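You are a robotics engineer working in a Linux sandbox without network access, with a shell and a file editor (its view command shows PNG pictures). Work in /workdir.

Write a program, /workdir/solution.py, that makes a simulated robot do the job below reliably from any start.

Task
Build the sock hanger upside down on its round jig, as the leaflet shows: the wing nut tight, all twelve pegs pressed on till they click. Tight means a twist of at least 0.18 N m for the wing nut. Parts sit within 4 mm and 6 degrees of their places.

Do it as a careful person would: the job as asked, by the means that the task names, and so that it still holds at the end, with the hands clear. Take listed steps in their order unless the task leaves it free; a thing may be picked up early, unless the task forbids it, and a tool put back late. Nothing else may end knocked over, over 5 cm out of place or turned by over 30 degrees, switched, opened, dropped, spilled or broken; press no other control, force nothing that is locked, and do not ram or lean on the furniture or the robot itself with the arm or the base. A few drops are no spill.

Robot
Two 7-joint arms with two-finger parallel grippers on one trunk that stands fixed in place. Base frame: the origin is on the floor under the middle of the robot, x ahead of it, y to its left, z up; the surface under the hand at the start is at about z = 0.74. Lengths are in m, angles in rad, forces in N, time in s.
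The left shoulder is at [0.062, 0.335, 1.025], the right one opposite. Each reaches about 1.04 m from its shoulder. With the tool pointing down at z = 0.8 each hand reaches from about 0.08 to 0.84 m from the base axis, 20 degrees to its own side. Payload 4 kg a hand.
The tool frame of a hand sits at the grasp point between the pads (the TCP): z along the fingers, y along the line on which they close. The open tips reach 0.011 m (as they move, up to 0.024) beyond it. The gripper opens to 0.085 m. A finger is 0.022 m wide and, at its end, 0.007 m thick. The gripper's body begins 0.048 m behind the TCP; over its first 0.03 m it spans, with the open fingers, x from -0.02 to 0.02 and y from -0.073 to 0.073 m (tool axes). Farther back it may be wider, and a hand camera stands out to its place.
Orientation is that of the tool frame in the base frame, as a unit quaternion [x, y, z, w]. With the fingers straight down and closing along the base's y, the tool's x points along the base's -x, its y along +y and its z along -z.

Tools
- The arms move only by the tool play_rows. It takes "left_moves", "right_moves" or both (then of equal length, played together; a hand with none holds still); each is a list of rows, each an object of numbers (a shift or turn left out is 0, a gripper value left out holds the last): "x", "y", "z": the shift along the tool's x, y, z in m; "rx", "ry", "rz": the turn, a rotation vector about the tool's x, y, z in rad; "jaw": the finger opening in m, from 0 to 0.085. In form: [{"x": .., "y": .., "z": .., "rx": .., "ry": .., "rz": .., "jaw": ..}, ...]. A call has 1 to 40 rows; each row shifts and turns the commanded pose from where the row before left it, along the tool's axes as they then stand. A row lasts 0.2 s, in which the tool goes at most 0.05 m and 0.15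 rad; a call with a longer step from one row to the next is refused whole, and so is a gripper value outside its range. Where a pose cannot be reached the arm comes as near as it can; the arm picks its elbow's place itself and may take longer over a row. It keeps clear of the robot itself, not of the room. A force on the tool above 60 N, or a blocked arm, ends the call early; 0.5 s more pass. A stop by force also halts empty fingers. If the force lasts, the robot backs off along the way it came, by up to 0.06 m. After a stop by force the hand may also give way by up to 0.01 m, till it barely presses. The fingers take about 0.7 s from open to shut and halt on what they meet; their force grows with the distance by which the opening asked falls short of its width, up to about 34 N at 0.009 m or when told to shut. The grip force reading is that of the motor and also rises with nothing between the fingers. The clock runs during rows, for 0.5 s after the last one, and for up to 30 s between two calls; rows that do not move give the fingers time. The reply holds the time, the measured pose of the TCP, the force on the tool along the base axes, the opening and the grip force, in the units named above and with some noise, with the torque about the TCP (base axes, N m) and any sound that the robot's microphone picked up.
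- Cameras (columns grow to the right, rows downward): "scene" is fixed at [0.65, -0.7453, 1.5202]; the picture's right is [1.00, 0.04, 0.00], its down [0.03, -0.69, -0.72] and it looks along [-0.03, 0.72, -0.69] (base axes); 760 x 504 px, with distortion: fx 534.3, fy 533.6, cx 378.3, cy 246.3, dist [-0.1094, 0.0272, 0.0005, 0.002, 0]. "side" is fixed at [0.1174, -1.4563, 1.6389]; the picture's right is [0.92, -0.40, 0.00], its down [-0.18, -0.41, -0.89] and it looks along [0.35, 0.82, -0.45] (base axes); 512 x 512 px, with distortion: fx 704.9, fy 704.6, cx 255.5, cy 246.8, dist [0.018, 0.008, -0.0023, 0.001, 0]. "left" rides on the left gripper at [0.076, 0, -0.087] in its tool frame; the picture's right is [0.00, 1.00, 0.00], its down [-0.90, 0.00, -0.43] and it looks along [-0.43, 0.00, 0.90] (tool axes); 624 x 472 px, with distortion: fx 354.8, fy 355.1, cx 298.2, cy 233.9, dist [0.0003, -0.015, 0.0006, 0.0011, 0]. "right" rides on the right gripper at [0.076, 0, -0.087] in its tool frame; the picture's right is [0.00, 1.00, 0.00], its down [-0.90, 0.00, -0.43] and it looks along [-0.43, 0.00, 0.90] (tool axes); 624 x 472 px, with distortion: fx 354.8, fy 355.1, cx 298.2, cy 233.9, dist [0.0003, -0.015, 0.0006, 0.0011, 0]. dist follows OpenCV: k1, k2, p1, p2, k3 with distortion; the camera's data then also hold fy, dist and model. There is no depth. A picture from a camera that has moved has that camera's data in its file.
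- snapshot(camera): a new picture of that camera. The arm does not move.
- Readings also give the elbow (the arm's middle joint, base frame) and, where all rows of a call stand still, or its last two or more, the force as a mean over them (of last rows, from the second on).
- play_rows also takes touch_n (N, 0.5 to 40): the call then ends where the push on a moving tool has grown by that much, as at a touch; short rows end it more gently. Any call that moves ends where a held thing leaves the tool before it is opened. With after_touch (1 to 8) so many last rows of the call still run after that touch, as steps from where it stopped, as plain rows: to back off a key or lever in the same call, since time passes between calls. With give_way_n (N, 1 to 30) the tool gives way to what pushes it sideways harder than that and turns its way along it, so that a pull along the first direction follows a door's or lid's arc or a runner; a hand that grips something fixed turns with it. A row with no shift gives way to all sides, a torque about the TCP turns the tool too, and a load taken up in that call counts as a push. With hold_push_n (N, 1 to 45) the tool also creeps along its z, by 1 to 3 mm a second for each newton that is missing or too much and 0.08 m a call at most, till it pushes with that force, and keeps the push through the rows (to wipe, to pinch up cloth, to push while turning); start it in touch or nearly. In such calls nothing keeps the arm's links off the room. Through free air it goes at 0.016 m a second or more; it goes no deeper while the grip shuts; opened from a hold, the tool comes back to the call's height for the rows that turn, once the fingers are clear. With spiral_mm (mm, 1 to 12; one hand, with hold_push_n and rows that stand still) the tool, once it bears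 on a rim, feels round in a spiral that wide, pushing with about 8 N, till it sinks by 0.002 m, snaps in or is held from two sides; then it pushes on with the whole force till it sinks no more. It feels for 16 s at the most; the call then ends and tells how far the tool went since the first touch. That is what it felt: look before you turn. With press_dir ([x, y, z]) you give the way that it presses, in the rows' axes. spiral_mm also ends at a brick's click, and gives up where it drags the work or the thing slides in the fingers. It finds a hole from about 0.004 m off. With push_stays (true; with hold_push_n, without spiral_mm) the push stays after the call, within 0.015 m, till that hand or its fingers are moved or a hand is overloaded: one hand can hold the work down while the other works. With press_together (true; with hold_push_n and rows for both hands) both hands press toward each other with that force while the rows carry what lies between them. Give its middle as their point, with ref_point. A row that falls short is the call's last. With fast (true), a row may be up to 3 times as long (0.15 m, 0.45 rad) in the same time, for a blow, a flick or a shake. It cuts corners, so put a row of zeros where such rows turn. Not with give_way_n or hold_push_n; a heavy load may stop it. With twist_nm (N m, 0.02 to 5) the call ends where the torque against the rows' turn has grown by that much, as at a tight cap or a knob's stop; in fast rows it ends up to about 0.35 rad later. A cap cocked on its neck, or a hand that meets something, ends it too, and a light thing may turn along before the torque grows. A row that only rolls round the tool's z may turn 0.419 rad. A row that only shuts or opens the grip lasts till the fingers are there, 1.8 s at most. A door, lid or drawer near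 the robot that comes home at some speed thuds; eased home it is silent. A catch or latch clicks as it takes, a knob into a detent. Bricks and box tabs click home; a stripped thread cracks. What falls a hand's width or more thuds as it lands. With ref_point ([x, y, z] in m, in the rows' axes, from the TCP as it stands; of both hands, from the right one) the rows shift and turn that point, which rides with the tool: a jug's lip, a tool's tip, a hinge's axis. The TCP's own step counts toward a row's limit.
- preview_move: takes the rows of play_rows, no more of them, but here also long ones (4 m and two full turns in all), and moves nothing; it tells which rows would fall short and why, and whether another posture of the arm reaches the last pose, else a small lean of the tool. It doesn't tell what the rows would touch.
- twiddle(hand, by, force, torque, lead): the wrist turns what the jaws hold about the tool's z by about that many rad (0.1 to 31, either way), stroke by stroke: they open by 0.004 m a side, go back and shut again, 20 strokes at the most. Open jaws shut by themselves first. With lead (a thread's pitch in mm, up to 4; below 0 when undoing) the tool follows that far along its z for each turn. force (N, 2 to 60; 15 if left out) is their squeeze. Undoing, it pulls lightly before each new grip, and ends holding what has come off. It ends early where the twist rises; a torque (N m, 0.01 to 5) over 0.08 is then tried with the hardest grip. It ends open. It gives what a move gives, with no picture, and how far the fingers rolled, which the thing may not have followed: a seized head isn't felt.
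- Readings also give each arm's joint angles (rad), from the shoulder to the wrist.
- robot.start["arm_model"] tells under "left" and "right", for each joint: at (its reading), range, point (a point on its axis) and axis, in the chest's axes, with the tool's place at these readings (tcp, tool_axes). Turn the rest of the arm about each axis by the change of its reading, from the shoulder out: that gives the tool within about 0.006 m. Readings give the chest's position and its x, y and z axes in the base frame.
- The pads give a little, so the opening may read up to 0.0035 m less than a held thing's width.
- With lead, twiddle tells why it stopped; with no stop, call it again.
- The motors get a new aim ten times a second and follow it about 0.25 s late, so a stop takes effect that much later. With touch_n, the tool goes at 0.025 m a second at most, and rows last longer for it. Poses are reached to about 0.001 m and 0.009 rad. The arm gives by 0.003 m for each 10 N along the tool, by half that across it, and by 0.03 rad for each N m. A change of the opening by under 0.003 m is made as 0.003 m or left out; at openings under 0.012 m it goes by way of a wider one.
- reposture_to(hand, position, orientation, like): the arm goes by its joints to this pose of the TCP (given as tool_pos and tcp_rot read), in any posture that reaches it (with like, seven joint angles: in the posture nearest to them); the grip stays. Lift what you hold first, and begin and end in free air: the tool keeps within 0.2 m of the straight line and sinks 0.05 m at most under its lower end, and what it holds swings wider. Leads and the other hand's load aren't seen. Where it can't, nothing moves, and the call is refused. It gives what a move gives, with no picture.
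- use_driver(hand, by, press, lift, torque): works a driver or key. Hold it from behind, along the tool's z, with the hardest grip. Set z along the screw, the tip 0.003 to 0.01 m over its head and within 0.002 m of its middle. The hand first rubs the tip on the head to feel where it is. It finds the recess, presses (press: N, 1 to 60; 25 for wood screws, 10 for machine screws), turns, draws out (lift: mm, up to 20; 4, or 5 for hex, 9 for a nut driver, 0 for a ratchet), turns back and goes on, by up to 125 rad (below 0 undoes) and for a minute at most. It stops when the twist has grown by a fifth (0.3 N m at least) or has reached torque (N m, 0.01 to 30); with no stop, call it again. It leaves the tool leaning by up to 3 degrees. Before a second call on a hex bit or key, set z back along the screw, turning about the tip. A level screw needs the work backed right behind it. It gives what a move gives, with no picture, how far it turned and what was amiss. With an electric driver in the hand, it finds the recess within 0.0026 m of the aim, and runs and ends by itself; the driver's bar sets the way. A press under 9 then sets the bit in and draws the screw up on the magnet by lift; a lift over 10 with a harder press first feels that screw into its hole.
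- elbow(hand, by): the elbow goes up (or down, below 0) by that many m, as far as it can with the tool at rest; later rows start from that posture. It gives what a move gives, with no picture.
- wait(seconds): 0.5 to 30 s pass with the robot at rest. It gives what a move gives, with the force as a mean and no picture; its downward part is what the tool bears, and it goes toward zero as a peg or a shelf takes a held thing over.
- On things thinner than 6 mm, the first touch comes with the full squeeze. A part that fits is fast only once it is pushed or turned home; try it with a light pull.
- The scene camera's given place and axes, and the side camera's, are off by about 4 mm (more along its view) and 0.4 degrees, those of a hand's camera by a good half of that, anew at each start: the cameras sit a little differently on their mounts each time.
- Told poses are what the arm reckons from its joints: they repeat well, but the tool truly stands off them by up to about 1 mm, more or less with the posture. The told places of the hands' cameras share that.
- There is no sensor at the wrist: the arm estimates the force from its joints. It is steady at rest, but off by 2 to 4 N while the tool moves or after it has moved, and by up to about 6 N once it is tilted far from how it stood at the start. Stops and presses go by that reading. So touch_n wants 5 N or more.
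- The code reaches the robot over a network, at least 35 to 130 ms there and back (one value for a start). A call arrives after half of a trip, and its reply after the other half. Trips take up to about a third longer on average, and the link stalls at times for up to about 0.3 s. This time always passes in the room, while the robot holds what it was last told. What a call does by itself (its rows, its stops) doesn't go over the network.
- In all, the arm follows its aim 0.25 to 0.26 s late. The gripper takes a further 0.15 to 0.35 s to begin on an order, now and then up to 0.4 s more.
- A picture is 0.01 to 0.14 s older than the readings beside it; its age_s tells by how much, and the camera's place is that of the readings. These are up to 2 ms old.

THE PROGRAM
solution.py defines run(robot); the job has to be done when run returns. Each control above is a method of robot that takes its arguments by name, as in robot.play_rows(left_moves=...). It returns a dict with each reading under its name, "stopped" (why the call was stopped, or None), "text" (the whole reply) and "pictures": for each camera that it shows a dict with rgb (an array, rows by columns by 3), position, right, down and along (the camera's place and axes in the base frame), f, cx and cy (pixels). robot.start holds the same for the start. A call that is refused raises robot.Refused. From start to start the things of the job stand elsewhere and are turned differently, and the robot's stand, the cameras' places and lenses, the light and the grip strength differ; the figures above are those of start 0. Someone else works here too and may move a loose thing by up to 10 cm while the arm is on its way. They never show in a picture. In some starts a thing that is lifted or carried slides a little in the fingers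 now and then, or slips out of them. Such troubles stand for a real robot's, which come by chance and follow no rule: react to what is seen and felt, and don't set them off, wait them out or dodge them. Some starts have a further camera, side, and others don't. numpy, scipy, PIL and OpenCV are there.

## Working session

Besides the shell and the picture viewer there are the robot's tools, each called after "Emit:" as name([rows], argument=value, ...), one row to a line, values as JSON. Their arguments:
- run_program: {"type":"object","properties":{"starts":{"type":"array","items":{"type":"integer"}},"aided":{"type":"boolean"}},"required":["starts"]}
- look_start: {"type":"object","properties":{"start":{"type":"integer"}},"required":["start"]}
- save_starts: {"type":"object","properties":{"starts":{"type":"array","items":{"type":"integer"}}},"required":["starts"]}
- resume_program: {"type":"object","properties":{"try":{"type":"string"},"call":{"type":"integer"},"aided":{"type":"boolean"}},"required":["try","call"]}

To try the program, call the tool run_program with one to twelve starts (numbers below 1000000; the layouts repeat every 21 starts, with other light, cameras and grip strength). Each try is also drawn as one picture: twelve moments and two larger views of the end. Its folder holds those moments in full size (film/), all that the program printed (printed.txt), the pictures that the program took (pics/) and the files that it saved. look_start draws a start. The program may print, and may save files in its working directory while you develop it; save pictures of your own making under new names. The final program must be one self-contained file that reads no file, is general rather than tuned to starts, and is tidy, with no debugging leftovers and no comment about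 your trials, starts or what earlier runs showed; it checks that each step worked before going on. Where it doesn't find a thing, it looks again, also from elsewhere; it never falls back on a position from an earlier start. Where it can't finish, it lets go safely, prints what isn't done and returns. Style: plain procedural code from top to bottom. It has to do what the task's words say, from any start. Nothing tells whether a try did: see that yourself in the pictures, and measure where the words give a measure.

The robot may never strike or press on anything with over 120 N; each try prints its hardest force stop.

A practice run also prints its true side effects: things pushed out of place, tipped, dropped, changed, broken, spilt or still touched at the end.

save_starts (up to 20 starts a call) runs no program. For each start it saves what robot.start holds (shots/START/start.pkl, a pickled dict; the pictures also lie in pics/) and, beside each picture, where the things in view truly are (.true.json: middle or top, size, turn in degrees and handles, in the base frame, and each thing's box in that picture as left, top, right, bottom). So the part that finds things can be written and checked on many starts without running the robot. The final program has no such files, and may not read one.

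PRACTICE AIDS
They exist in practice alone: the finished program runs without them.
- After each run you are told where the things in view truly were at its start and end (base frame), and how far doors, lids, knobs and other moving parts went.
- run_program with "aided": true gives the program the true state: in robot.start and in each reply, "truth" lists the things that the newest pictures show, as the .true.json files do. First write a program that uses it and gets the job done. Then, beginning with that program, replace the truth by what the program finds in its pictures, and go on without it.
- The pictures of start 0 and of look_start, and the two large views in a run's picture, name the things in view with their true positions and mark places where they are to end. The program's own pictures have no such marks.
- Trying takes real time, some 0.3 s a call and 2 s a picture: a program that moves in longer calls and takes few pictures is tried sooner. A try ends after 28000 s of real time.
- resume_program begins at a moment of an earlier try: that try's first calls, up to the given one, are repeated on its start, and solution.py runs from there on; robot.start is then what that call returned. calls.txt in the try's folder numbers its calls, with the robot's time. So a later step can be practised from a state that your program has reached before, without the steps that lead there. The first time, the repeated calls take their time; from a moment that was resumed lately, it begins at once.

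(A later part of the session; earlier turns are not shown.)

```bash
cd /workdir && cat src/d_motion.py src/e_find.py src/f_plan.py
```

```text
# ---------------------------------------------------------------- moving a hand

DOWNWARD = np.diag([-1.0, 1.0, -1.0, 1.0])
WRIST = (0, 0, -0.3095)
EASY_REACH, FULL_REACH = 0.724, 0.7315


class Stuck(Exception):
    """The job cannot go on."""


def hand_pose(position, yaw, pitch=0.0):
    """Fingers down, the camera looking along yaw; a positive pitch leans the wrist to the camera's side."""
    return frame(position, (0, 0, yaw)) @ frame(rotvec=(0, -pitch, 0)) @ DOWNWARD


def split(pose):
    """A tool pose as six numbers that blend well: position, lean about x and y, and yaw."""
    lean = unit(np.cross(UP, -pose[:3, 2])) * np.arccos(np.clip(-pose[2, 2], -1, 1))
    return np.r_[pose[:3, 3], lean[:2], yaw_of(frame(rotvec=-lean) @ pose @ DOWNWARD)]


def join(numbers):
    return frame(numbers[:3], (*numbers[3:5], 0)) @ spin(numbers[5]) @ DOWNWARD


def blend(start, goal, turn=None, step=0.04):
    """Poses from start to goal, a row apart; turn is the change of yaw, the short way if left out."""
    first, last = split(start), split(goal)
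    last[5] = nearest_turn(last[5], first[5] + (turn or 0))
    change = last - first
    count = int(max(length(change[:3]) / step, (length(change[3:5]) + abs(change[5])) / 0.14)) + 1
    return [join(first + change * k / count) for k in range(1, count + 1)]


def stretch(hand, pose):
    return length(apply(pose, WRIST) - hand["shoulder"])


def bearing(hand, pose):
    return azimuth(apply(pose, WRIST) - hand["shoulder"])


def within_reach(hand, pose):
    """The pose, drawn level toward the shoulder as far as the arm needs."""
    out = apply(pose, WRIST) - hand["shoulder"]
    spare = np.sqrt(max(FULL_REACH ** 2 - out[2] ** 2, 0.04)) - length(out[:2])
    return frame(min(spare, 0) * level_way(azimuth(out))) @ pose


def take_readings(job, reply):
    for name in ("left", "right"):
        job[name].update(pose=frame(reply[name + "_tool_pos"], Rotation.from_quat(reply[name + "_tcp_rot"]).as_rotvec()),
                         opening=reply[name + "_opening"], roll=reply[name + "_joint angles"][6],
                         force=np.array(reply[name + "_force"]))
    job["heard"] += "".join(line for line in reply.get("text", "").splitlines() if line.startswith("heard"))
    return reply


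def play(job, hand, rows, **options):
    for start in range(0, len(rows), 40):
        reply = take_readings(job, job["robot"].play_rows(**{hand["name"] + "_moves": rows[start:start + 40]}, **options))
        if reply["stopped"]:
            break
    return reply


def rows_through(start, poses, step=0.045):
    rows = []
    for goal in poses:
        for pose in blend(start, goal, step=step):
            change = inv(start) @ pose
            rows.append(dict(zip(("x", "y", "z", "rx", "ry", "rz"), np.r_[change[:3, 3], rotvec_of(change)].tolist())))
            start = pose
    return rows


def move(job, hand, *poses, jaw=None, step=0.045, **options):
    """Takes the tool through the poses and lets it come to rest."""
    rows = rows_through(hand["pose"], poses, step) + [{"x": 0.0}] * 2
    if jaw is not None:
        rows[0]["jaw"] = jaw
    return play(job, hand, rows, **options)


def set_jaw(job, hand, opening):
    return play(job, hand, [{"jaw": opening}])


def wound_yaw(hand):
    """The tool's yaw, with whole turns counted as the last joint is wound."""
    return nearest_turn(split(hand["pose"])[5], bearing(hand, hand["pose"]) + np.pi + hand["roll sense"] * hand["roll"])


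def roll(job, hand, angle, step=0.4, **options):
    """Turns the tool about its own axis, clockwise as seen from above."""
    count = int(abs(angle) / step) + 1
    return play(job, hand, [{"rz": angle / count}] * count + [{"x": 0.0}], **options)


def carry_lift(job, pose, load):
    """How far the tool has to rise for the fingers and their load to pass over everything."""
    points = [(x, y, 0.025) for x in (-0.012, 0.012) for y in (-0.05, 0.05)] + [(0.1, 0, -0.08)]
    if load:
        points = np.r_[points, apply(inv(load["grasp"]), load["part"]["body"]["corners"])]
    return max(0.0, job["ceiling"] - apply(pose, points)[:, 2].min())


def travel(job, hand, goal, jaw=None):
    """Goes up, across and down to the goal, turning the way that the last joint's range allows."""
    start, load = hand["pose"], hand["load"]
    turn = nearest_turn(split(goal)[5], bearing(hand, goal) + np.pi) - wound_yaw(hand)
    start, end = (raised(pose, carry_lift(job, pose, load)) for pose in (start, goal))
    across = [within_reach(hand, raised(pose, carry_lift(job, pose, load))) for pose in [start] + blend(start, end, turn)]
    return move(job, hand, *across, within_reach(hand, goal), jaw=jaw)


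def park(job, hand):
    travel(job, hand, hand_pose(hand["shoulder"] * (1, 1.2, 1) + (0.36, 0, 0.03), np.pi), jaw=OPEN)


def change_hands(job):
    """Parks the hand that is at work and gives the work to the other one."""
    park(job, job["hand"])
    job["hand"] = job["left"] if job["hand"] is job["right"] else job["right"]


def look(job, hand):
    view = make_view(job["robot"].snapshot(camera=hand["name"])["pictures"][hand["name"]], hand)
    hand["pose"] = view["tool"]
    return view


def look_from(job, hand, target, distance, swing=0.0, pitch=-22 * DEG, lean=0.0):
    """A picture with the target in the part of the view that the fingers leave free; lean takes it from the side."""
    pose = hand_pose(target, azimuth(hand["shoulder"] - target) + swing, pitch) @ frame(rotvec=(lean, 0, 0))
    travel(job, hand, pose @ frame(-MOUNT[:3, 3] - distance * np.array([-0.24, 0, 0.97])), jaw=OPEN)
    return look(job, hand)


# ---------------------------------------------------------------- keeping track of the hanger

GOOD_FIT = 0.55


def find_hub(job, hand):
    """Finds the hub, and from it and the open pads how this hand's camera really sits."""
    floor = job["table"] + JIG_HEIGHT
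    guesses = [job["hub"][:2, 3]] * 2 if "hub" in job else []
    for x, y in guesses + [(0.68, 0), (0.62, 0.15), (0.62, -0.15), (0.78, 0), (0.55, 0)]:
        places = [job["hub"]] if guesses else likely_places(
            look_from(job, hand, np.array([x, y, floor]), 0.3), HUB_DISC, np.eye(4), floor, [])
        guesses = guesses[1:]
        if not places:
            continue
        views = [look_from(job, hand, places[0][:3, 3], 0.17, swing * DEG) for swing in (-50, 50)]
        hub, share = max((locate(views[:1], HUB, places[0] @ spin(turn * DEG), (4, 4, 8, 0.2, 0.2, 6), widths=(20, 10, 5, 2))
                          for turn in range(0, 60, 12)), key=best_fit)

        def frames(x):
            return [frame(six[:3] * MM, six[3:] * DEG) for six in x.reshape(-1, 6)]

        def poses_for(x):
            shift, mount, *slack = frames(x)
            return ([view["tool"] @ inv(error @ mount) @ inv(view["tool"]) @ hub @ shift for view, error in zip(views, slack)]
                    + [view["tool"] @ inv(mount) for view in views])

        sights = [(view, HUB, [(view["fingers"], view["tool"], False)]) for view in views] + [(view, PADS, []) for view in views]
        spread = np.r_[3, 3, 3, 0.1, 0.1, 3, 2.5, 2.5, 2.5, 0.3, 0.3, 0.3, [0.3, 0.3, 0.3, 0.1, 0.1, 0.05] * 2]
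        x, shares, _ = fit(sights, poses_for, spread, (28, 18, 10, 5, 3, 2, 2))
        if shares.min() > GOOD_FIT:
            shift, hand["mount error"], *_ = frames(x)
            job["hub"] = frame((hub @ shift)[:3, 3]) @ spin(yaw_of(hub @ shift))
            job["table"] = job["hub"][2, 3] - JIG_HEIGHT
            job["ceiling"] = job["hub"][2, 3] + BOLT_TOP + 0.008
            return
    raise Stuck("the hub was not found")


def new_place(part, seat, on=None):
    """A place for a part, on the hub or on another part; play is how the part stands off it once it is in."""
    return {"part": part, "seat": seat, "on": on, "play": np.eye(4)}


def where(job, place):
    return where(job, place["on"]) @ place["seat"] @ place["play"] if place else job["hub"]


def built(job, part):
    return [place for place in job["built"] if place["part"] is part]


def built_bodies(job, besides=None):
    return [(place["part"]["body"], where(job, place)) for place in without(job["built"], besides)]


def screening(bodies):
    return [(body, pose, False) for body, pose in bodies]


def follow_hub(job, view, hidden_by=()):
    """Notes where the hub now stands in the jig, and the arms and the cover on the hub: all of them have some play.

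    Gives the share of edges that fit, for the hub and for each of those parts.
    """
    places = built(job, ARM) + built(job, COVER)

    def plays_for(x):
        return [frame((a * MM, b * MM, 0), (0, 0, yaw_of(place["play"]) + turn * DEG))
                for place, (a, b, turn) in zip(places, x[4:].reshape(-1, 3))]

    def poses_for(x):
        hub = job["hub"] @ frame(x[:3] * MM, (0, 0, x[3] * DEG))
        return [hub] + [hub @ place["seat"] @ play for place, play in zip(places, plays_for(x))]

    in_front = [(view["fingers"], view["tool"]), *hidden_by]
    sights = [(view, place["part"] if place else HUB, screening(in_front + built_bodies(job, place))) for place in [None] + places]
    spread = np.r_[1.5, 1.5, 1.2, 1.5, [0.25, 0.25, 1.5] * len(places)]
    x, shares, _ = max((fit(sights, poses_for, spread, widths) for widths in ((6, 3, 2, 2), (16, 10, 6, 3, 2, 2))),
                       key=lambda result: result[1].sum())
    if shares.max() > 0.4:
        job["hub"] = raised(poses_for(x)[0], -x[2] * MM)
        for place, play in zip(places, plays_for(x)):
            place["play"] = play
    return shares


# ---------------------------------------------------------------- finding loose parts

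ON_FLOOR = (3, 3, 0.4, 0.15, 0.15, 5)
ANYHOW = (4, 4, 8, 10, 10, 10)


def middle_of(thing):
    return apply(thing["pose"], thing["part"]["middle"])


def bottom_of(thing):
    return apply(thing["pose"], thing["part"]["body"]["corners"])[:, 2].min()


def on_jig(job, thing):
    return bottom_of(thing) > job["hub"][2, 3] - 0.02


def loose(job, part):
    return [thing for thing in job["loose"] if thing["part"] is part]


def loose_bodies(job, besides=None):
    return [(thing["part"]["body"], thing["pose"]) for thing in without(job["loose"], besides)]


def missing(job, part):
    return part["count"] - len(built(job, part)) - len(loose(job, part))


def note_things(job, part, found):
    """Adds finds to the loose things; of two that overlap, the one that fits its pictures better stays."""
    for pose, share in sorted(found, key=best_fit, reverse=True):
        middle = apply(pose, part["middle"])
        if share < (0.4 if part is PEG and is_upright(pose) else GOOD_FIT) or middle[0] < 0.45 or length(middle[:2]) > 1.0:
            continue
        if any(gap_between(part["body"], pose, body, place) < -2.5 * MM for body, place in built_bodies(job)):
            continue
        rivals = [thing for thing in loose(job, part) if gap_between(part["body"], pose, part["body"], thing["pose"]) < -1.5 * MM]
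        if all(share > thing["share"] for thing in rivals):
            job["loose"] = functools.reduce(without, rivals, job["loose"]) + [{"part": part, "pose": pose, "share": share}]


def scan(job, views, part, thorough):
    """Notes the parts of this kind that the views show upright; if thorough, also those that have fallen anywhere."""
    heights = (0, BOARD_HEIGHT, JIG_HEIGHT) if thorough else (0, BOARD_HEIGHT) if part is PEG else (0,)
    for rest in part["rests"] if thorough else part["rests"][:1]:
        known = built_bodies(job) + (loose_bodies(job) if thorough else [])
        for height, view in itertools.product(heights, views):
            screens = known + ([(JIG, job["hub"])] if height < JIG_HEIGHT else [])
            found = []
            for pose, _ in search(view, part, rest, job["table"] + height, screens):
                settled, share = locate(views, part, pose, ON_FLOOR, screening(screens), widths=(4, 2, 2))
                found.append((raised(settled, job["table"] + height - bottom_of({"part": part, "pose": settled})), share))
                if thorough and share < 0.7:
                    propped, share = locate(views, part, pose, ANYHOW, screening(screens), widths=(16, 10, 6, 3, 2, 2))
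                    found.append((propped, share - 0.15))
            note_things(job, part, found)


def survey(job, hand, parts):
    """Looks the hand's side of the table over afresh; while parts are missing it looks further, and for fallen ones too."""
    job["loose"] = [thing for thing in job["loose"] if not any(thing["part"] is part for part in parts)]
    side, centre = np.sign(hand["shoulder"][1]), job["hub"][:3, 3]
    near, far, outer = (centre + (ahead, side * aside, -JIG_HEIGHT) for ahead, aside in ((-0.08, 0.28), (0.13, 0.26), (0, 0.45)))
    further = sorted([(centre, 0), (near, 60), (far, -60), (outer, 0), (near, -60), (far, 60), (centre, 90), (centre, -90)],
                     key=lambda lookout: length(lookout[0] - job["lost at"]) + 0.002 * abs(lookout[1]))
    for count, (target, swing) in enumerate([(near, 0), (far, 0)] + further):
        pitch = -16 * DEG if target is near else -24 * DEG
        views = [look_from(job, hand, target, 0.34, swing * DEG, pitch, lean * DEG) for lean in (0, -20 * np.sign(swing or side))]
        for part in parts:
            scan(job, views, part, count > 1 and missing(job, part) > 0)
        if count > 0 and not any(missing(job, part) > 0 for part in parts):
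            break
    job["in doubt"] = False
    if not job["board"]:
        job["board"] = [(BOARD_PATCH, thing["pose"]) for thing in loose(job, PEG) if bottom_of(thing) > job["table"] + 5 * MM]


def note_loss(job, position):
    job["lost at"], job["in doubt"] = position, True


def look_again(job, hand, thing):
    """Refines a loose thing's pose from where the hand stands. False if it is not there."""
    others = screening(built_bodies(job) + ([] if on_jig(job, thing) else [(JIG, job["hub"])]))
    others += [(other["part"]["body"], other["pose"], other["part"] is thing["part"]) for other in without(job["loose"], thing)]
    pose, share = locate([look(job, hand)], thing["part"], thing["pose"], ON_FLOOR, others)
    if share > 0.45:
        thing["pose"] = raised(pose, thing["pose"][2, 3] - pose[2, 3])
    else:
        note_loss(job, middle_of(thing))
    return share > 0.45


# ---------------------------------------------------------------- choosing grasps

STANDOFF = 0.05


def grasp_at(point, lowest, width, opening, yaw, pitch):
    """A way to hold a part: the pads meet it at this point and end at the height lowest (mm, in the part's frame)."""
    aside = 3.5 * np.clip(pitch / 15, -1, 1) * (point[2] - lowest < 8)
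    depth = (point[2] - lowest - (8.5 - abs(aside)) * abs(np.sin(pitch * DEG))) / np.cos(pitch * DEG)
    contact = np.array([aside * MM, 0, tip_length(width) - depth * MM])
    return {"grasp": hand_pose(np.array(point) * MM, yaw * DEG, pitch * DEG) @ frame(-contact),
            "contact": contact, "width": width, "opening": opening}


def fitting_grasps(part):
    """The grasps by which a part can be put in its place, the best first."""
    if part is ARM:
        return [grasp_at((48, 0, 6), 2, 0.0128, opening, 0, pitch) for opening in (0.032, 0.022) for pitch in (-5, 5, 15, 20)]
    if part is COVER:
        return [grasp_at((0, 0, 5), 1.5, 0.053, 0.072, yaw, pitch) for pitch in (-10, -20, -28) for yaw in range(0, 360, 15)]
    if part is NUT:
        return [grasp_at((0, 0, 10), 1.5, 0.0175, 0.036, yaw, 0) for yaw in (0, 180)]
    return [grasp_at((0, 0, 56), 43, 0.0114, 0.028, yaw, pitch) for pitch in (-15, -25, -32, -38) for yaw in (0, 180)]


def shifting_grasps(part):
    """Further grasps, which only serve to move a part to where it is easier to take."""
    if part is ARM:
        return ([grasp_at((84, 0, 6), 2, 0.0128, 0.028, yaw, pitch) for pitch in (-5, -20) for yaw in (0, 180)]
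                + [grasp_at((STUDS[0] / MM, 0, 17), 11.7, 0.0056, 0.022, yaw, pitch)
                   for pitch in (-15, -22, -30, -36) for yaw in range(0, 360, 15)])
    if part is NUT:
        return ([grasp_at((0, 0, 10), 1.5, 0.0175, 0.036, yaw + skew, pitch)
                 for skew in (0, 22.5, -22.5) for pitch in (-15, -25, -35, -45) for yaw in (0, 180)]
                + [grasp_at((0, 0, 16), 4, 0.0436, 0.062, yaw, pitch) for pitch in (-15, -25, -35, -45) for yaw in (90, 270)])
    if part is PEG:
        return [grasp_at((0, 0, 52), 41, 0.014, 0.03, yaw, pitch) for pitch in (-15, -30) for yaw in (90, 270)]
    return []


def fallen_grasps(thing):
    """Grasps across a part that lies on its side, with the hand at all sorts of leans."""
    (point, width), pose = thing["part"]["pinch"], thing["pose"]
    point = apply(pose, np.array(point) * MM) / MM
    lowest = max(bottom_of(thing) / MM + 1.5, point[2] - 7)
    holds = [grasp_at(point, lowest, width, width + 0.016, azimuth(pose[:3, 2]) / DEG + yaw, pitch)
             for pitch in ((0,) if thing["part"] is ARM else (-45, -55, 30, -35, -25, 15, -10, 0)) for yaw in (0, 180)]
    return [dict(hold, grasp=inv(pose) @ hold["grasp"]) for hold in holds]


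def obstacles(job, thing):
    """All that is known to stand about, except this loose thing; what it lies on is set a little lower."""
    jig = raised(job["hub"], -4 * MM * on_jig(job, thing))
    return [(JIG, jig), (HUB["body"], job["hub"])] + built_bodies(job) + job["board"] + loose_bodies(job, thing)


def is_clear(job, body, poses, thing, margin):
    others = obstacles(job, thing)
    return all(gap_between(body, pose, other, place, max(margin, MM)) >= margin for pose in poses for other, place in others)


def reaches(job, hand, tool, load, limit):
    """Whether the arm is long enough for this pose and the way up from it, and the wrist need not bend too far."""
    outward_lean = -tool[:3, 2] @ level_way(bearing(hand, tool))
    return (max(stretch(hand, tool), stretch(hand, raised(tool, carry_lift(job, tool, load)))) < limit
            and outward_lean < np.sin(27 * DEG) and -tool[2, 2] > np.cos(63 * DEG))


def way_in_is_clear(job, thing, tool, opening, margin):
    body, ready = hand_shape(opening), tool @ frame((0, 0, -STANDOFF))
    above = raised(ready, carry_lift(job, ready, None))
    room = np.where(body["corners"][:, 2] < -0.04, 0.01, -MM)
    return ((apply(tool, body["corners"])[:, 2] > job["table"] + room).all() and is_clear(job, body, [tool], thing, margin)
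            and is_clear(job, body, blend(tool, ready, step=0.015) + blend(ready, above, step=0.02), thing, margin))


def way_out(job, hand, thing, hold, limit, margin=3 * MM):
    """The poses by which the hand lifts a loose thing, or None if it cannot take it so."""
    body, tool, load = thing["part"]["body"], thing["pose"] @ hold["grasp"], dict(hold, part=thing["part"])
    if not (reaches(job, hand, tool, load, limit) and way_in_is_clear(job, thing, tool, hold["opening"], margin)):
        return None
    room = min(gap_between(body, thing["pose"], other, place, 4 * MM) for other, place in obstacles(job, thing)) - MM
    outward = unit((tool[:3, 3] - job["hub"][:3, 3]) * (1, 1, 0))
    for slide in (0, 0.02, 0.04, 0.07):
        low = [raised(tool, 3 * MM), frame(slide * outward) @ raised(tool, 3 * MM)]
        high = raised(low[1], carry_lift(job, low[1], load))
        path = blend(*low, step=0.01) + blend(low[1], high, step=0.01)
        if (is_clear(job, body, [step @ inv(hold["grasp"]) for step in path[2:]], thing, min(room, 2 * MM) if slide else room)
                and is_clear(job, hand_shape(hold["width"]), path[::2], thing, 2 * MM)):
            return low + [within_reach(hand, high)]
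    return None


def like_poses(job, place):
    return [where(job, place) @ spin(turn * DEG) for turn in place["part"]["turns"]]


def plan_fitting(job, hand, thing, place, margin=3 * MM):
    """A grasp by which a loose thing can go straight to this place."""
    part, goals = thing["part"], like_poses(job, place)
    limit = FULL_REACH if part is NUT else EASY_REACH
    for hold in fitting_grasps(part) if is_upright(thing["pose"]) else ():
        if (any(reaches(job, hand, goal @ hold["grasp"], dict(hold, part=part), limit) for goal in goals)
                and way_out(job, hand, thing, hold, EASY_REACH, margin)):
            return hold
    return None


def handy_place(job, hand):
    return np.array([job["hub"][0, 3] + 0.04, hand["shoulder"][1], job["table"]])


def free_spots(job, hand, part, pose, room, turns):
    """Where a part, in this attitude but turned by one of the turns, would lie on the table with room round it."""
    side = np.sign(hand["shoulder"][1])
    points = [job["hub"][:3, 3] + (x, side * y, -JIG_HEIGHT)
              for x in np.arange(-0.1, 0.15, 0.02) for y in np.arange(0.17, 0.53, 0.025) if np.hypot(x, y) > 0.21]
    thing = {"part": part, "pose": pose}
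    centred = frame(-np.r_[middle_of(thing)[:2], bottom_of(thing)]) @ pose
    for point in sorted(points, key=lambda point: length(point - handy_place(job, hand))):
        for turn in turns:
            spot = {"part": part, "pose": frame(point) @ spin(turn * DEG) @ centred, "share": 1.0}
            if is_clear(job, part["body"], [spot["pose"]], spot, room):
                yield spot


def righted(pose, slack=0.0):
    """The pose, tipped back the shortest way till it is upright but for slack."""
    tilt = np.arccos(np.clip(pose[2, 2], -1, 1))
    return frame(rotvec=unit(np.cross(pose[:3, 2], UP)) * max(tilt - slack, 0)) @ pose


def spot_for(job, hand, thing, holds, place):
    """One of the holds, and a spot on which it can set the thing upright so that it can be taken to its place."""
    part = thing["part"]
    pose = righted(thing["pose"], part["slack"] * DEG * (not is_upright(thing["pose"])))
    turns = (0, 30, -30, 60, -60, 90, -90, 135, -135, 180)
    for spot in free_spots(job, hand, part, pose, 0.015, turns) if holds else ():
        fitting = [hold for hold in holds if reaches(job, hand, spot["pose"] @ hold["grasp"], None, EASY_REACH)]
        if fitting and (not is_upright(pose) or plan_fitting(job, hand, spot, place, 0.01)):
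            for hold in fitting:
                if way_out(job, hand, spot, hold, EASY_REACH, 0.01):
                    return hold, spot
    return None


def plan_shift(job, hand, thing, place):
    """A grasp and a free spot by which a thing that is awkwardly placed can be moved, and stood up if it has fallen."""
    part, upright = thing["part"], is_upright(thing["pose"])
    holds = fitting_grasps(part) + shifting_grasps(part) if upright else fallen_grasps(thing)
    holds = [hold for hold in holds if way_out(job, hand, thing, hold, EASY_REACH)]
    elsewhere = dict(job, loose=without(job["loose"], thing))
    plan = spot_for(elsewhere, hand, thing, holds, place)
    if plan or upright or not holds:
        return plan
    facing = (azimuth(hand["shoulder"] - handy_place(job, hand)) - azimuth(thing["pose"][:3, 2])) / DEG
    spots = free_spots(elsewhere, hand, part, thing["pose"], 0.04, facing + np.array([0, 30, -30]))
    return next(((hold, spot) for spot in spots for hold in holds if way_out(elsewhere, hand, spot, hold, EASY_REACH, 0.01)), None)


def plan_drag(job, hand, thing):
    """A pose in which the shut fingertips press on a low thing close to the jig, and the shift that draws it out."""
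    body, middle = thing["part"]["body"], middle_of(thing)
    if middle[2] > job["table"] + 0.015:
        return None
    outward = azimuth(middle - job["hub"][:3, 3])
    above = middle + 0.014 * level_way(outward) * (thing["part"] is COVER) + 0.1 * UP
    point = above - UP * min(first_hit(body, apply(inv(thing["pose"]), above), apply(inv(thing["pose"]), [above - UP]))[0], 0.1)
    pulls = sorted((0.06 * level_way(outward + turn * DEG) for turn in range(-60, 61, 20)),
                   key=lambda pull: length(middle + pull - handy_place(job, hand)))
    pulls = [pull for pull in pulls if is_clear(job, body, [frame(pull * k) @ thing["pose"] for k in (0.5, 1)], thing, 2 * MM)]
    for lean, way, yaw in itertools.product((10, 20, 28, 36, 45, 55), range(0, 360, 20), range(0, 360, 30)):
        tool = join(np.r_[0, 0, 0, lean * DEG * level_way(way * DEG)[:2], yaw * DEG])
        tips = apply(tool, [(x, y, tip_length(0)) for x in (-0.011, 0.011) for y in (-0.007, 0.007)])
        tool[:3, 3] = point - tips[tips[:, 2] < tips[:, 2].min() + MM].mean(0)
        if pulls and reaches(job, hand, tool, None, EASY_REACH) and way_in_is_clear(job, thing, tool, 0.0, 4 * MM):
            for pull in pulls:
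                path = [frame(pull * k) @ tool for k in (1, 0.7, 0.35)]
                if (reaches(job, hand, path[0], None, EASY_REACH) and is_clear(job, hand_shape(0.0), path, thing, 3 * MM)
                        and way_in_is_clear(job, thing, path[0], 0.0, 3 * MM)):
                    return tool, pull
    return None
```

```bash
cd /workdir && cat src/g_handle.py src/h_job.py src/z_debug.py build.py
```

```text
# ---------------------------------------------------------------- taking and carrying parts

FIRMLY_HELD = (0.8, 0.4, 0.4, 0.5, 0.4, 0.5)
SLID = (4, 0.3, 4, 0.4, 8, 0.6)
TOUCH = 14


def let_go(job, hand):
    set_jaw(job, hand, hand["load"]["opening"])
    hand["load"] = None
    move(job, hand, within_reach(hand, hand["pose"] @ frame((0, 0, -0.03))))


def still_holds(job, hand):
    """Whether the load is still between the fingers; if not, the hand opens and counts as empty."""
    if hand["load"] and abs(hand["opening"] - hand["load"]["width"]) > 3.5 * MM:
        note_loss(job, hand["pose"][:3, 3])
        let_go(job, hand)
    return bool(hand["load"])


def pick_up(job, hand, thing, hold):
    """Looks at the thing from close by, goes down round it, grips and lifts it. False if the hand ends empty."""
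    travel(job, hand, thing["pose"] @ hold["grasp"] @ frame((0, 0, -STANDOFF)), jaw=hold["opening"])
    path = look_again(job, hand, thing) and way_out(job, hand, thing, hold, FULL_REACH, 2 * MM)
    if not path:
        return False
    job["loose"] = without(job["loose"], thing)
    tool = thing["pose"] @ hold["grasp"]
    hand["load"] = dict(hold, part=thing["part"])
    move(job, hand, tool @ frame((0, 0, -0.035)))
    move(job, hand, tool @ frame((0, 0, -0.004)), touch_n=TOUCH)
    if length(hand["pose"][:3, 3] - tool[:3, 3]) > 7 * MM:
        note_loss(job, tool[:3, 3])
        let_go(job, hand)
        return False
    move(job, hand, tool)
    hand["load"]["grasp"] = hold["grasp"] @ frame((inv(tool) @ hand["pose"])[:3, 3] * (1, 0, 1))
    set_jaw(job, hand, 0.0)
    if still_holds(job, hand):
        move(job, hand, *path, step=0.025)
    return still_holds(job, hand)


def put_down(job, hand, spot):
    """Lowers the load onto a spot till it touches the table, and lets go."""
    tool = spot["pose"] @ hand["load"]["grasp"]
    travel(job, hand, raised(tool, 0.015))
    if still_holds(job, hand):
        move(job, hand, raised(tool, -1.5 * MM), touch_n=TOUCH)
    if still_holds(job, hand):
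        let_go(job, hand)
        job["loose"].append(spot)


def give_back(job, hand):
    """Puts a load that cannot be fitted as it is held back on the table, so that it can be taken afresh."""
    load = hand["load"]
    spots = list(free_spots(job, hand, load["part"], righted(hand["pose"] @ inv(load["grasp"])), 0.02, range(0, 360, 45)))
    put_down(job, hand, next((spot for spot in spots if way_out(job, hand, spot, load, EASY_REACH, 0.01)), spots[0]))


def drag(job, hand, thing, tool, pull):
    """Presses the shut fingertips on a thing and draws it over the table."""
    expected = middle_of(thing)
    travel(job, hand, tool @ frame((0, 0, -STANDOFF)), jaw=0.0)
    if not look_again(job, hand, thing) or length(middle_of(thing) - expected) > 5 * MM:
        return
    move(job, hand, raised(tool, 6 * MM), touch_n=TOUCH)
    move(job, hand, raised(tool, -5 * MM), step=0.002, touch_n=6)
    move(job, hand, frame(pull) @ hand["pose"], step=0.008)
    move(job, hand, hand["pose"] @ frame((0, 0, -STANDOFF)))
    note_loss(job, expected + pull)


def work_on(job, hand, things, places):
    """Picks one of the things up for one of the places, which it gives; failing that, makes one easier to take.

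    Gives None if the hand ends empty, and False if there is nothing that it can do.
    """
    for thing, place in itertools.product(things, places):
        if hold := plan_fitting(job, hand, thing, place):
            return place if pick_up(job, hand, thing, hold) else None
    for thing in things:
        if plan := plan_shift(job, hand, thing, places[0]):
            return put_down(job, hand, plan[1]) if pick_up(job, hand, thing, plan[0]) else None
    for thing in things:
        if plan := plan_drag(job, hand, thing):
            return drag(job, hand, thing, *plan)
    return False


def fetch(job, hand, places):
    """Picks up a part for one of the places and gives that place; None if this hand cannot get one."""
    part, surveys = places[0]["part"], 0
    for _ in range(14):
        if job["in doubt"]:
            survey(job, hand, [part])
        things = sorted(loose(job, part), key=lambda thing: length(middle_of(thing) - job["hub"][:3, 3]))
        strays = [thing for thing in things if on_jig(job, thing) or not is_upright(thing["pose"])]
        outcome = work_on(job, hand, strays, places)
        if outcome is False:
            outcome = work_on(job, hand, things, places)
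        if outcome:
            return outcome
        if outcome is False:
            job["in doubt"], surveys = True, surveys + 1
        if surveys > 1:
            break
    return None


def sight(job, hand):
    """Measures, in one picture, how the load lies in the fingers and where the hanger stands."""
    view, load = look(job, hand), hand["load"]
    expected, pivot = view["tool"] @ inv(load["grasp"]), view["tool"] @ frame(load["contact"])
    held, share = locate([view], load["part"], expected, FIRMLY_HELD, pivot=pivot, widths=(6, 3, 2, 2))
    if share < GOOD_FIT:
        seeds = [pivot @ frame(rotvec=(0, turn * DEG, 0)) @ inv(pivot) @ expected for turn in (0, -12, 12)]
        slid, slid_share = max((locate([view], load["part"], seed, SLID, pivot=pivot, widths=widths)
                                for seed in seeds for widths in ((10, 6, 3, 2, 2), (30, 16, 8, 4, 2, 2))), key=best_fit)
        if slid_share > max(GOOD_FIT, share + 0.2):
            held, share = slid, slid_share
    if share > 0.25:
        load["grasp"] = inv(held) @ view["tool"]
    follow_hub(job, view, [(load["part"]["body"], held)])
    return share > 0.25


def off_place(job, hand, place):
    """How the load stands off its place: sideways, in height and in angle."""
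    relative = inv(where(job, place)) @ hand["pose"] @ inv(hand["load"]["grasp"])
    return length(relative[:2, 3]), relative[2, 3], length(rotvec_of(relative))


def line_up(job, hand, place, height):
    """Brings the load to this height straight over its place. False if that fails; the load may then be lost."""
    def goal():
        return raised(where(job, place), height) @ hand["load"]["grasp"]

    travel(job, hand, raised(goal(), max(0.01, carry_lift(job, goal(), hand["load"]))))
    for attempt in range(7):
        if not (still_holds(job, hand) and sight(job, hand) and reaches(job, hand, goal(), None, FULL_REACH + 2 * MM)):
            return False
        aside, above, angle = off_place(job, hand, place)
        if aside < (0.3 + 0.2 * attempt) * MM and abs(above - height) < 2 * MM and angle < 1.5 * DEG:
            return True
        move(job, hand, raised(goal(), hand["pose"][2, 3] - goal()[2, 3]), goal(), step=0.015)
    return False


# ---------------------------------------------------------------- the steps of the leaflet

NUT_SEAT = ARM_HEIGHT + COVER_HEIGHT
THREAD = 7.5 * MM
WING_CLEARANCE = 0.056
TWIST = 0.35
ON_BOLT = (1.5, 1.5, 1.5, 0.3, 0.3, 10)
ON_RIM = 8 * MM


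def is_in_place(job, hand, place):
    """Whether the part that the hand has just let go is seen in its place; in doubt, it looks from elsewhere too."""
    part = place["part"]
    for swing in (None, -60, 60):
        view = look(job, hand) if swing is None else look_from(job, hand, where(job, place)[:3, 3], 0.2, swing * DEG)
        follow_hub(job, view, [(part["body"], where(job, place))])
        pose, share = locate([view], part, where(job, place), (1, 1, 1, 1, 1, 3), screening(built_bodies(job)))
        off = inv(where(job, place)) @ pose
        if share > 0.35 and length(off[:3, 3]) < 3.5 * MM and length(rotvec_of(off)[:2]) < 4 * DEG:
            return True
    note_loss(job, where(job, place)[:3, 3])
    return False


def lower_into(job, hand, place):
    """Lowers the load over a pin or the bolt till it rests in its place, and lets go there."""
    top = ARM_HEIGHT if place["part"] is ARM else BOLT_TOP
    for _ in range(3):
        if not line_up(job, hand, place, top - place["seat"][2, 3] + 4 * MM):
            return False
        move(job, hand, raised(where(job, place), -MM) @ hand["load"]["grasp"], touch_n=TOUCH)
        if not still_holds(job, hand):
            return False
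        sight(job, hand)
        aside, above, angle = off_place(job, hand, place)
        if aside < 2.5 * MM and above < 4 * MM and angle < 6 * DEG:
            let_go(job, hand)
            return True
    return False


def lay_in(job, hand, place):
    return lower_into(job, hand, place) and is_in_place(job, hand, place)


def tighten(job, hand, idle):
    """Turns on in small steps till the twist, read at rest, stays well above the one asked for."""
    twists = [idle]
    while min(twists[-2:]) < idle + TWIST and len(twists) < 12:
        twists.append(play(job, hand, [{"rz": 0.1}] + [{"x": 0.0}] * 4)[hand["name"] + "_moment"][2])
    return min(twists[-2:]) >= idle + TWIST


def screw_on(job, hand, place):
    """Sets the nut on the bolt and turns it, half a turn at a time, till it is tight.

    Each stroke turns about a point halfway back to where the hub stood, so that the hub does not wander in the jig.
    """
    home, grip_height = job["hub"][:3, 3], hand["load"]["grasp"][2, 3]
    start_yaw = bearing(hand, hand_pose(home, 0)) + 1.5 * np.pi
    place["seat"] = frame((NUT_SEAT + THREAD) * UP)
    place["seat"] = place["seat"] @ spin(start_yaw - split(where(job, place) @ hand["load"]["grasp"])[5])
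    if not lower_into(job, hand, place):
        return False
    nut, idle_twists, tight = where(job, place), [], False
    for _ in range(30):
        set_jaw(job, hand, WING_CLEARANCE)
        view = look(job, hand)
        nut, share = max((locate([view], NUT, nut @ spin(turn * DEG), ON_BOLT) for turn in (0, -25, 25)), key=best_fit)
        height = nut[2, 3] - home[2] - NUT_SEAT
        if not tight and (share < 0.3 or length(nut[:2, 3] - home[:2]) > 7 * MM):
            note_loss(job, home)
            return False
        follow_hub(job, view, [(NUT["body"], nut)])
        if tight and height > 3 * MM:
            raise Stuck("the wing nut jams above the cover")
        if tight:
            place["seat"] = frame(NUT_SEAT * UP) @ spin(yaw_of(nut) - yaw_of(job["hub"]))
            return True
        yaw = nearest_turn(yaw_of(nut), start_yaw, np.pi)
        roll(job, hand, wound_yaw(hand) - yaw)
        move(job, hand, hand_pose(np.r_[(nut[:2, 3] + home[:2]) / 2, nut[2, 3] + grip_height], yaw))
        set_jaw(job, hand, 0.0)
        push = {"hold_push_n": 5} if height > THREAD - 1.5 * MM else {}
        reply = roll(job, hand, yaw - start_yaw + np.pi, twist_nm=0.35, **push)
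        if reply["stopped"]:
            tight = tighten(job, hand, np.median(idle_twists or [0.1]))
        else:
            idle_twists.append(reply[hand["name"] + "_moment"][2])
        nut = frame(nut[:3, 3], (0, 0, wound_yaw(hand)))
    raise Stuck("the wing nut does not run down its thread")


def straighten_arms(job, hand):
    """Tightening turns the hub a little under the arms; closing the fingers on an arm brings it back in line."""
    for _ in range(3):
        for swing in (-60, 60):
            follow_hub(job, look_from(job, hand, job["hub"][:3, 3], 0.24, swing * DEG))
        askew = [arm for arm in built(job, ARM) if yaw_of(arm["play"]) > 1.3 * DEG]
        for arm in askew:
            holds = [grasp_at((98, 0, 6), 3, 0.0128, 0.045, yaw, pitch) for pitch in (-5, -15, -25, -35) for yaw in (0, 180)]
            tools = [job["hub"] @ arm["seat"] @ spin(-0.5 * DEG) @ hold["grasp"] for hold in holds]
            for tool in [tool for tool in tools if reaches(job, hand, tool, None, EASY_REACH)][:1]:
                travel(job, hand, raised(tool, 0.025), jaw=0.045)
                if not move(job, hand, tool, touch_n=TOUCH)["stopped"]:
                    set_jaw(job, hand, 0.011)
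                    set_jaw(job, hand, 0.045)
        if not askew:
            return


def clicked(job):
    return "snap" in job["heard"] or "click" in job["heard"]


def press(job, hand, place, firmly):
    """Presses the held peg down in steps till it clicks, then eases off. Unless firmly, it is gentle on the peg's rim."""
    aim, idle = hand["pose"], hand["force"][2]
    for depth in [off_place(job, hand, place)[1]] + [0.005] * 14:
        goal = raised(aim, -depth)
        stopped = play(job, hand, rows_through(aim, [goal], 0.004) + [{"x": 0.0}] * 2)["stopped"]
        aim = hand["pose"] if stopped else goal
        aside, above, _ = off_place(job, hand, place)
        limit = 14 if above > ON_RIM and not firmly else 52
        if stopped or clicked(job) or hand["force"][2] - idle > limit or (aside > 4.5 * MM and above > 6 * MM) or above < -4 * MM:
            break
    play(job, hand, rows_through(aim, [hand["pose"]], 0.01) + [{"x": 0.0}] * 2)
    return above


def press_on(job, hand, place):
    """Presses the held peg on its stud till it clicks, and lets go. Where it bears on its rim, it feels round for the stud."""
    stud = STUD_TOP - ARM_HEIGHT
    job["heard"] = ""
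    for _ in range(2):
        if not line_up(job, hand, place, stud + 4 * MM):
            return False
        for count, (x, y) in enumerate([(0, 0), (1.2, 0), (-1.2, 0), (0, 1.2), (0, -1.2), (2.4, 0), (-2.4, 0), (0, 0)]):
            if count:
                goal = where(job, place) @ frame((x * MM, y * MM, stud + 2 * MM)) @ hand["load"]["grasp"]
                move(job, hand, raised(hand["pose"], goal[2, 3] - hand["pose"][2, 3]), goal)
            above = press(job, hand, place, count == 7)
            if clicked(job):
                let_go(job, hand)
                return is_in_place(job, hand, place)
            if not still_holds(job, hand):
                return False
            if above < ON_RIM:
                break
    return False


def fill(job, places, put_in):
    """Fetches a part for each of the places, the farthest first, and puts it in."""
    part, changes = places[0]["part"], 0
    for _ in range(len(places) + 8):
        hand = job["hand"]
        places.sort(key=lambda place: -length(apply(where(job, place), part["middle"]) - hand["shoulder"]))
        place = fetch(job, hand, places)
        if not place:
            if changes == 2:
                raise Stuck(f"no further {part['name']} was found where it can be picked up")
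            change_hands(job)
            changes += 1
            continue
        easiest = min(like_poses(job, place), key=lambda pose: stretch(hand, pose @ hand["load"]["grasp"]))
        place["seat"] = inv(where(job, place["on"])) @ easiest
        if put_in(job, hand, place):
            job["built"].append(place)
            places = without(places, place)
        elif hand["load"]:
            give_back(job, hand)
        if not places:
            return
    raise Stuck(f"a {part['name']} does not go into its place")


def work_with(job, name):
    if job["hand"] is not job[name]:
        change_hands(job)
    return job["hand"]


def build(job):
    for name in ("right", "left"):
        find_hub(job, work_with(job, name))
    survey(job, job["hand"], [ARM])
    fill(job, [new_place(ARM, spin(k * 60 * DEG) @ frame((PIN_RADIUS, 0, 0))) for k in range(6)], lay_in)
    survey(job, work_with(job, "right"), [PEG, COVER, NUT])
    fill(job, [new_place(COVER, frame(ARM_HEIGHT * UP))], lay_in)
    work_with(job, "right")
    fill(job, [new_place(NUT, frame((NUT_SEAT + THREAD) * UP))], screw_on)
    straighten_arms(job, work_with(job, "right"))
    job["ceiling"] = job["hub"][2, 3] + ARM_HEIGHT + PEG_HEIGHT + 0.008
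    for stud in STUDS:
        work_with(job, "right")
        fill(job, [new_place(PEG, frame((stud, 0, ARM_HEIGHT)), arm) for arm in built(job, ARM)], press_on)


def new_job(robot):
    job = {"robot": robot, "table": 0.74, "ceiling": 0.9, "loose": [], "built": [], "board": [], "heard": "",
           "lost at": np.zeros(3), "in doubt": False}
    for name in ("left", "right"):
        model = robot.start["arm_model"][name]
        job[name] = {"name": name, "load": None, "mount error": np.eye(4),
                     "shoulder": np.array(robot.start["chest position"]) + np.array(model["point"][0]) * (1, 1, 0),
                     "roll sense": -np.sign(np.dot(model["axis"][6], model["tool_axes"][2]))}
    job["hand"] = job["left"]
    take_readings(job, robot.start)
    return job


def run(robot):
    job = new_job(robot)
    try:
        build(job)
    except (Stuck, robot.Refused) as trouble:
        undone = [f"{part['count'] - len(built(job, part))} x {part['name']}"
                  for part in (ARM, COVER, NUT, PEG) if len(built(job, part)) < part["count"]]
        print(f"Stopped, because {trouble}. Not fitted: {', '.join(undone)}.")
        if still_holds(job, job["hand"]):
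            give_back(job, job["hand"])
    park(job, job["hand"])


# ================================================================ debug only
import pickle, sys, io, time as _time, traceback, base64
np.set_printoptions(precision=1, suppress=True, linewidth=200)
_T0 = _time.time(); _LOG = open('log.txt', 'w'); _T = {'views': [], 'fits': [], 'calls': 0, 'depth': 0}
def log(*a): print('%4d' % _T['calls'], *a, file=_LOG, flush=True)
def p6(T): return np.r_[T[:3, 3] / MM, Rotation.from_matrix(T[:3, :3]).as_euler('ZYX') / DEG]
def t6(T): return p6(T @ DOWNWARD) * [1, 1, 1, 1, -1, 1]
_CONST = {k: v for k, v in list(globals().items()) if isinstance(v, dict) and k.isupper() and not k.startswith('_')}
_CONST.update({k + '.body': v['body'] for k, v in list(_CONST.items()) if 'body' in v})
class _P(pickle.Pickler):
    def persistent_id(self, o):
        if isinstance(o, _Proxy): return 'robot'
        if isinstance(o, dict):
            for k, v in _CONST.items():
                if v is o: return k
def _load(f, robot=None):
    class U(pickle.Unpickler):
        def persistent_load(self, k): return robot if k == 'robot' else _CONST[k]
    return U(f).load()
class _Proxy:
    def __init__(s, r): s._r = r; s.start = r.start; s.Refused = r.Refused
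    def __getattr__(s, n):
        f = getattr(s._r, n)
        def g(**k):
            _T['calls'] += 1; r = f(**k); _T['last'] = r
            if n not in ('snapshot', 'preview_move'):
                hs = [h for h in ('left', 'right') if h + '_moves' in k or k.get('hand') == h] or ['right']; h = hs[0]
                known = ('time', 'chest', 'left_', 'right_', 'stopped')
                extra = [l for l in r['text'].split('\n') if not l.startswith(known) and 'joints allow' not in l]
                T = frame(r[h + '_tool_pos'], Rotation.from_quat(r[h + '_tcp_rot']).as_rotvec())
                log('   ', n[:4], h[0], len(k.get(h + '_moves', [])), t6(T), 'F', r[h + '_force'], 'Mz', r[h + '_moment'][2], 'w %.1f' % (r[h + '_opening'] / MM), 'j7', r[h + '_joint angles'][6],
                    't', r['time'], 'W%d' % (_time.time() - _T0), {a: b for a, b in k.items() if 'moves' not in a} or '', r['stopped'] or '', extra or '')
            return r
        return g
_make_view = make_view
def make_view(picture, hand):
    v = _make_view(picture, hand); v['id'] = len(_T['views'])
    _T['views'].append((dict(picture), hand['mount error'], hand['opening'], _T['calls'])); return v
_locate = locate
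def locate(views, part, pose, spread, others=(), pivot=None, **k):
    out, share = _locate(views, part, pose, spread, others, pivot, **k)
    if not _T['depth']:
        _T['fits'].append(dict(views=[v['id'] for v in views], part=part, pose=pose, spread=spread, others=others, pivot=pivot, k=k, out=out, share=share))
        ref = pivot if pivot is not None else frame(pose[:3, 3])
        log('  fit#%d v%d' % (len(_T['fits']) - 1, views[0]['id']), part['name'], 'held' if pivot is not None else '', p6(out), 'd', p6(inv(ref) @ out @ inv(pose) @ ref), 'share %.2f' % share)
    return out, share
def _wrap(name, quiet=False, after=None):
    if name not in globals(): return
    f = globals()[name]
    def g(*a, **k):
        if not quiet: log('>', name, *[x.get('name') or x.get('part', {}).get('name', '') for x in a if isinstance(x, dict) and 'robot' not in x])
        _T['depth'] += quiet
        try: r = f(*a, **k)
        finally: _T['depth'] -= quiet
        if after: after(r, *a)
        return r
    globals()[name] = g
def _save(job, tag):
    _P(open('job_%04d_%s.pkl' % (_T['calls'], tag), 'wb')).dump(job)
def _loose(job): return [(t['part']['name'][0] + ('' if is_upright(t['pose']) else '/%d' % (np.arccos(t['pose'][2, 2]) / DEG)), *np.round(np.r_[middle_of(t)[:2] / MM, bottom_of(t) / MM, p6(t['pose'])[3]]).astype(int).tolist(), round(float(t['share']), 2)) for t in job['loose']]
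_wrap('search', True); _wrap('scan', True, lambda r, job, views, part, th: log('  scan v%d' % views[0]['id'], part['name'], th, 'missing', missing(job, part), 'W%d' % (_time.time() - _T0)))
_wrap('find_hub', True, lambda r, job, hand: (log('hub', p6(job['hub']), 'mount', p6(hand['mount error'])), _save(job, 'hub')))
_wrap('survey', False, lambda r, job, *a: (log('loose', [t for t in _loose(job) if t[0][0] in [p['name'][0] for p in a[1]]]), _save(job, 'survey')))
_wrap('fetch', False, lambda r, job, *a: _save(job, 'fetch'))
_wrap('note_loss', False, lambda r, job, *a: print('loss', _T['calls'], end='; '))
_wrap('follow_hub', True, lambda r, job, view, *a: log('  hub v%d' % view['id'], p6(job['hub'])[[0, 1, 3]], np.array([yaw_of(t['play']) / DEG for t in built(job, ARM)]), 's', ''.join('%d' % min(9, s * 10) for s in r)))
_wrap('press', True, lambda r, job, hand, place, f: log('  pressed', np.array(off_place(job, hand, place)) / (MM, MM, DEG), '%.1f' % (r / MM), job['heard']))
_wrap('line_up', False, lambda r, job, hand, place, h: log('  lined', r, np.array(off_place(job, hand, place)) / (MM, MM, DEG) if hand['load'] else ''))
_wrap('is_in_place', False, lambda r, *a: log('  in place', r))
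for _n in ('pick_up', 'put_down', 'give_back', 'let_go', 'drag', 'press_on', 'change_hands'): _wrap(_n)
for _n in ('fill', 'straighten_arms'): _wrap(_n, False, lambda r, job, *a, n=_n: _save(job, n))
_run = run
def _finish():
    _P(open('trace.pkl', 'wb')).dump({'views': _T['views'], 'fits': _T['fits']})
def _resume(robot, blob, calls):
    job = _load(io.BytesIO(base64.b64decode(blob)), robot); _T['calls'] = calls
    if 'left_tool_pos' in robot.start: take_readings(job, robot.start)
    return job
def run(robot):
    try: (_body if '_body' in globals() else _run)(_Proxy(robot))
    except Exception: log(traceback.format_exc()); print(traceback.format_exc().splitlines()[-1][:100])
    finally: _finish()
"""build.py [final] | [job.pkl body.py]"""
import sys,glob,base64,re
src=''.join(open(f).read() for f in sorted(glob.glob('/workdir/src/[a-y]_*.py')))
a=sys.argv[1:]
if a!=['final']:
    src+=open('/workdir/src/z_debug.py').read()
    if a:
        f=glob.glob(a[0])[0]; n=int(re.search(r'job_(\d+)',f).group(1)); print('resume at call',n)
        body=''.join('    '+l for l in open(a[1]))
        src+=f"\ndef _body(robot):\n    job=_resume(robot,{base64.b64encode(open(f,'rb').read())!r},{n}); left,right=job['left'],job['right']\n{body}\n"
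open('/workdir/solution.py','w').write(src)
compile(src,'solution.py','exec')
```

```bash
cd /workdir && ls runs/023_start10 | head -60 && cat off.py | head -60 && python sm.py 023 | cut -c1-300 && cat lg.py
```

```text
calls.txt
film
film.png
job_0007_hub.pkl
job_0012_hub.pkl
job_0020_survey.pkl
job_0027_fetch.pkl
job_0043_fetch.pkl
job_0061_fetch.pkl
job_0077_fetch.pkl
job_0095_fetch.pkl
job_0123_survey.pkl
job_0141_fetch.pkl
job_0152_fill.pkl
job_0161_survey.pkl
job_0175_survey.pkl
job_0184_fetch.pkl
job_0193_fill.pkl
job_0211_survey.pkl
job_0229_survey.pkl
job_0247_survey.pkl
job_0261_survey.pkl
job_0275_survey.pkl
job_0289_survey.pkl
job_0303_survey.pkl
job_0317_survey.pkl
job_0331_survey.pkl
job_0345_survey.pkl
job_0363_survey.pkl
job_0377_survey.pkl
job_0391_survey.pkl
job_0393_fetch.pkl
job_0406_survey.pkl
job_0418_fetch.pkl
job_0418_survey.pkl
job_0431_survey.pkl
job_0445_survey.pkl
job_0459_survey.pkl
job_0473_survey.pkl
job_0487_survey.pkl
job_0505_survey.pkl
job_0519_survey.pkl
job_0533_survey.pkl
job_0547_survey.pkl
job_0561_survey.pkl
job_0575_survey.pkl
job_0589_survey.pkl
job_0603_survey.pkl
job_0617_survey.pkl
job_0619_fetch.pkl
log.txt
pics
printed.txt
solution.py
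trace.pkl
import sys,glob,pickle,time,json
import numpy as np
np.set_printoptions(precision=2,suppress=True,linewidth=170)
for f in sorted(glob.glob('/workdir/src/[a-y]_*.py')): exec(compile(open(f).read(),f,'exec'))
from tools_view import shots,sheet,load
def overlay(view,items,s=2,pad=20,size=None,whole=False):
    L=[visible_edges(view,p,pose,[(view['fingers'],view['tool'],False)]*(p is not PADS)+list(o))['where'] for p,pose,o in items]
    raw=view['raw']; P=np.concatenate(L+[np.zeros((0,2))])
    if whole or not len(P): x0,y0,x1,y1=0,0,raw.shape[1],raw.shape[0]
    else: x0,y0=np.maximum(P.min(0)-pad,0).astype(int); x1,y1=np.minimum(P.max(0)+pad,raw.shape[1::-1]).astype(int)
    if size: s=size/max(x1-x0,y1-y0)
    im=cv2.resize(raw[y0:y1,x0:x1],None,fx=s,fy=s,interpolation=cv2.INTER_CUBIC)
    for pts,col in zip(L,[(0,255,0),(255,0,255),(0,255,255),(255,255,0)]*20):
        for p in pts: cv2.circle(im,tuple(np.round(((p-[x0,y0]+0.5)*s-0.5)*16).astype(int)),13,col,-1,cv2.LINE_AA,4)
    return im
def mkv(c,err=np.eye(4)):
    v=make_view(c,{'mount error':err,'opening':c['w']}); v['raw']=c['rgb']; return v
def p6(T): return np.r_[T[:3,3]/MM,Rotation.from_matrix(T[:3,:3]).as_euler('ZYX')/DEG]
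_CONST={k:v for k,v in list(globals().items()) if isinstance(v,dict) and k.isupper()}
_CONST.update({k+'.body':v['body'] for k,v in list(_CONST.items()) if 'body' in v})
def unp(f):
    class U(pickle.Unpickler):
        def persistent_load(self,k): return None if k=='robot' else _CONST.get(k)
    return U(open(f,'rb')).load()
def trace(run): return unp(glob.glob(f'/workdir/runs/{run}*/trace.pkl')[0])
def tview(T,i):
    c,err,w,_=T['views'][i]; v=make_view(c,{'mount error':err,'opening':w}); v['raw']=c['rgb']; return v
023_start10 W1451 ok7 snaps0/0 skew  | LOSS@113(pick_up arm ) put@130:arm drag@161 LOSS@167(drag cover) drag@193 LOSS@199(drag wing nut) hunt@211 drag@211 LOSS@217(drag wing nut) hunt@229 drag@229 LOSS@235(drag wing nut) hunt@247 drag@247 LOSS@249(drag wing nut) hunt@261 drag@261 LOSS@263(drag wing 
023_start2 W1475 ok19 snaps12/12 skew 3.1 2.3 3.2 2.3 2.8 3.7 > 1.2 1. 1.6 0.8 1.3 1.1 | LOSS@22(pick_up arm ) put@105:arm put@136:arm unlined@476 back@476 put@476:peg
023_start3 W1513 ok19 snaps12/13 skew  1.7 -0.1 -2.2 -0.7 -1.8 -1.2 > -1.9 -1.6 -2.9 -2.4 -3. -2.2 | put@119:arm put@177:nut nosnap@437:6.4 unlined@439 back@439 put@439:peg LOSS@488(pick_up peg )
023_start4 W1527 ok19 snaps12/12 skew 3.7 3.3 2.1 2.7 2.3 1.7 > 1.2 2.4 2.8 1.3 1. 1.1 | put@115:arm put@167:nut
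023_start5 W1429 ok19 snaps12/13 skew  1. 1.6 0.9 1.6 -0.7 0.2 > 0.8 1.3 0.8 1.2 -0.1 0.2 | put@111:arm heard@390:thud LOSS@390(pick_up peg ) nosnap@487:8.5
023_start6 W1491 ok19 snaps12/12 skew 3.6 4.3 4.4 3.4 3.9 4.5 > 1.6 2. 2.5 0.8 1.1 0.3 | put@115:arm put@167:nut LOSS@406(pick_up peg ) LOSS@531(pick_up peg )
# lg.py run from to [-f]: compact log
import sys,glob,re
f=glob.glob(f'/workdir/runs/{sys.argv[1]}/log.txt')[0]; a,b=int(sys.argv[2]),int(sys.argv[3])
for l in open(f):
    m=re.match(r'\s*(\d+) ',l)
    if not m or not a<=int(m.group(1))<=b: continue
    if '-f' in sys.argv and 'fit#' in l: continue
    l=re.sub(r' j7 \S+ t \S+ W\d+','',l); l=re.sub(r"[\[\]{}',]",'',l); l=re.sub(r' +',' ',l).strip()
    l=l.replace('play ','').replace('touch_n: ','T').replace('share ','s').replace('wing nut','nut').replace('-0. ','0 ').replace('. ',' ')
    if ' fit#' in l and '-d' not in sys.argv: l=re.sub(r' d .* s',' s',l)
    if '-m' not in sys.argv: l=re.sub(r' Mz \S+','',l)
    print(l[:230])
```

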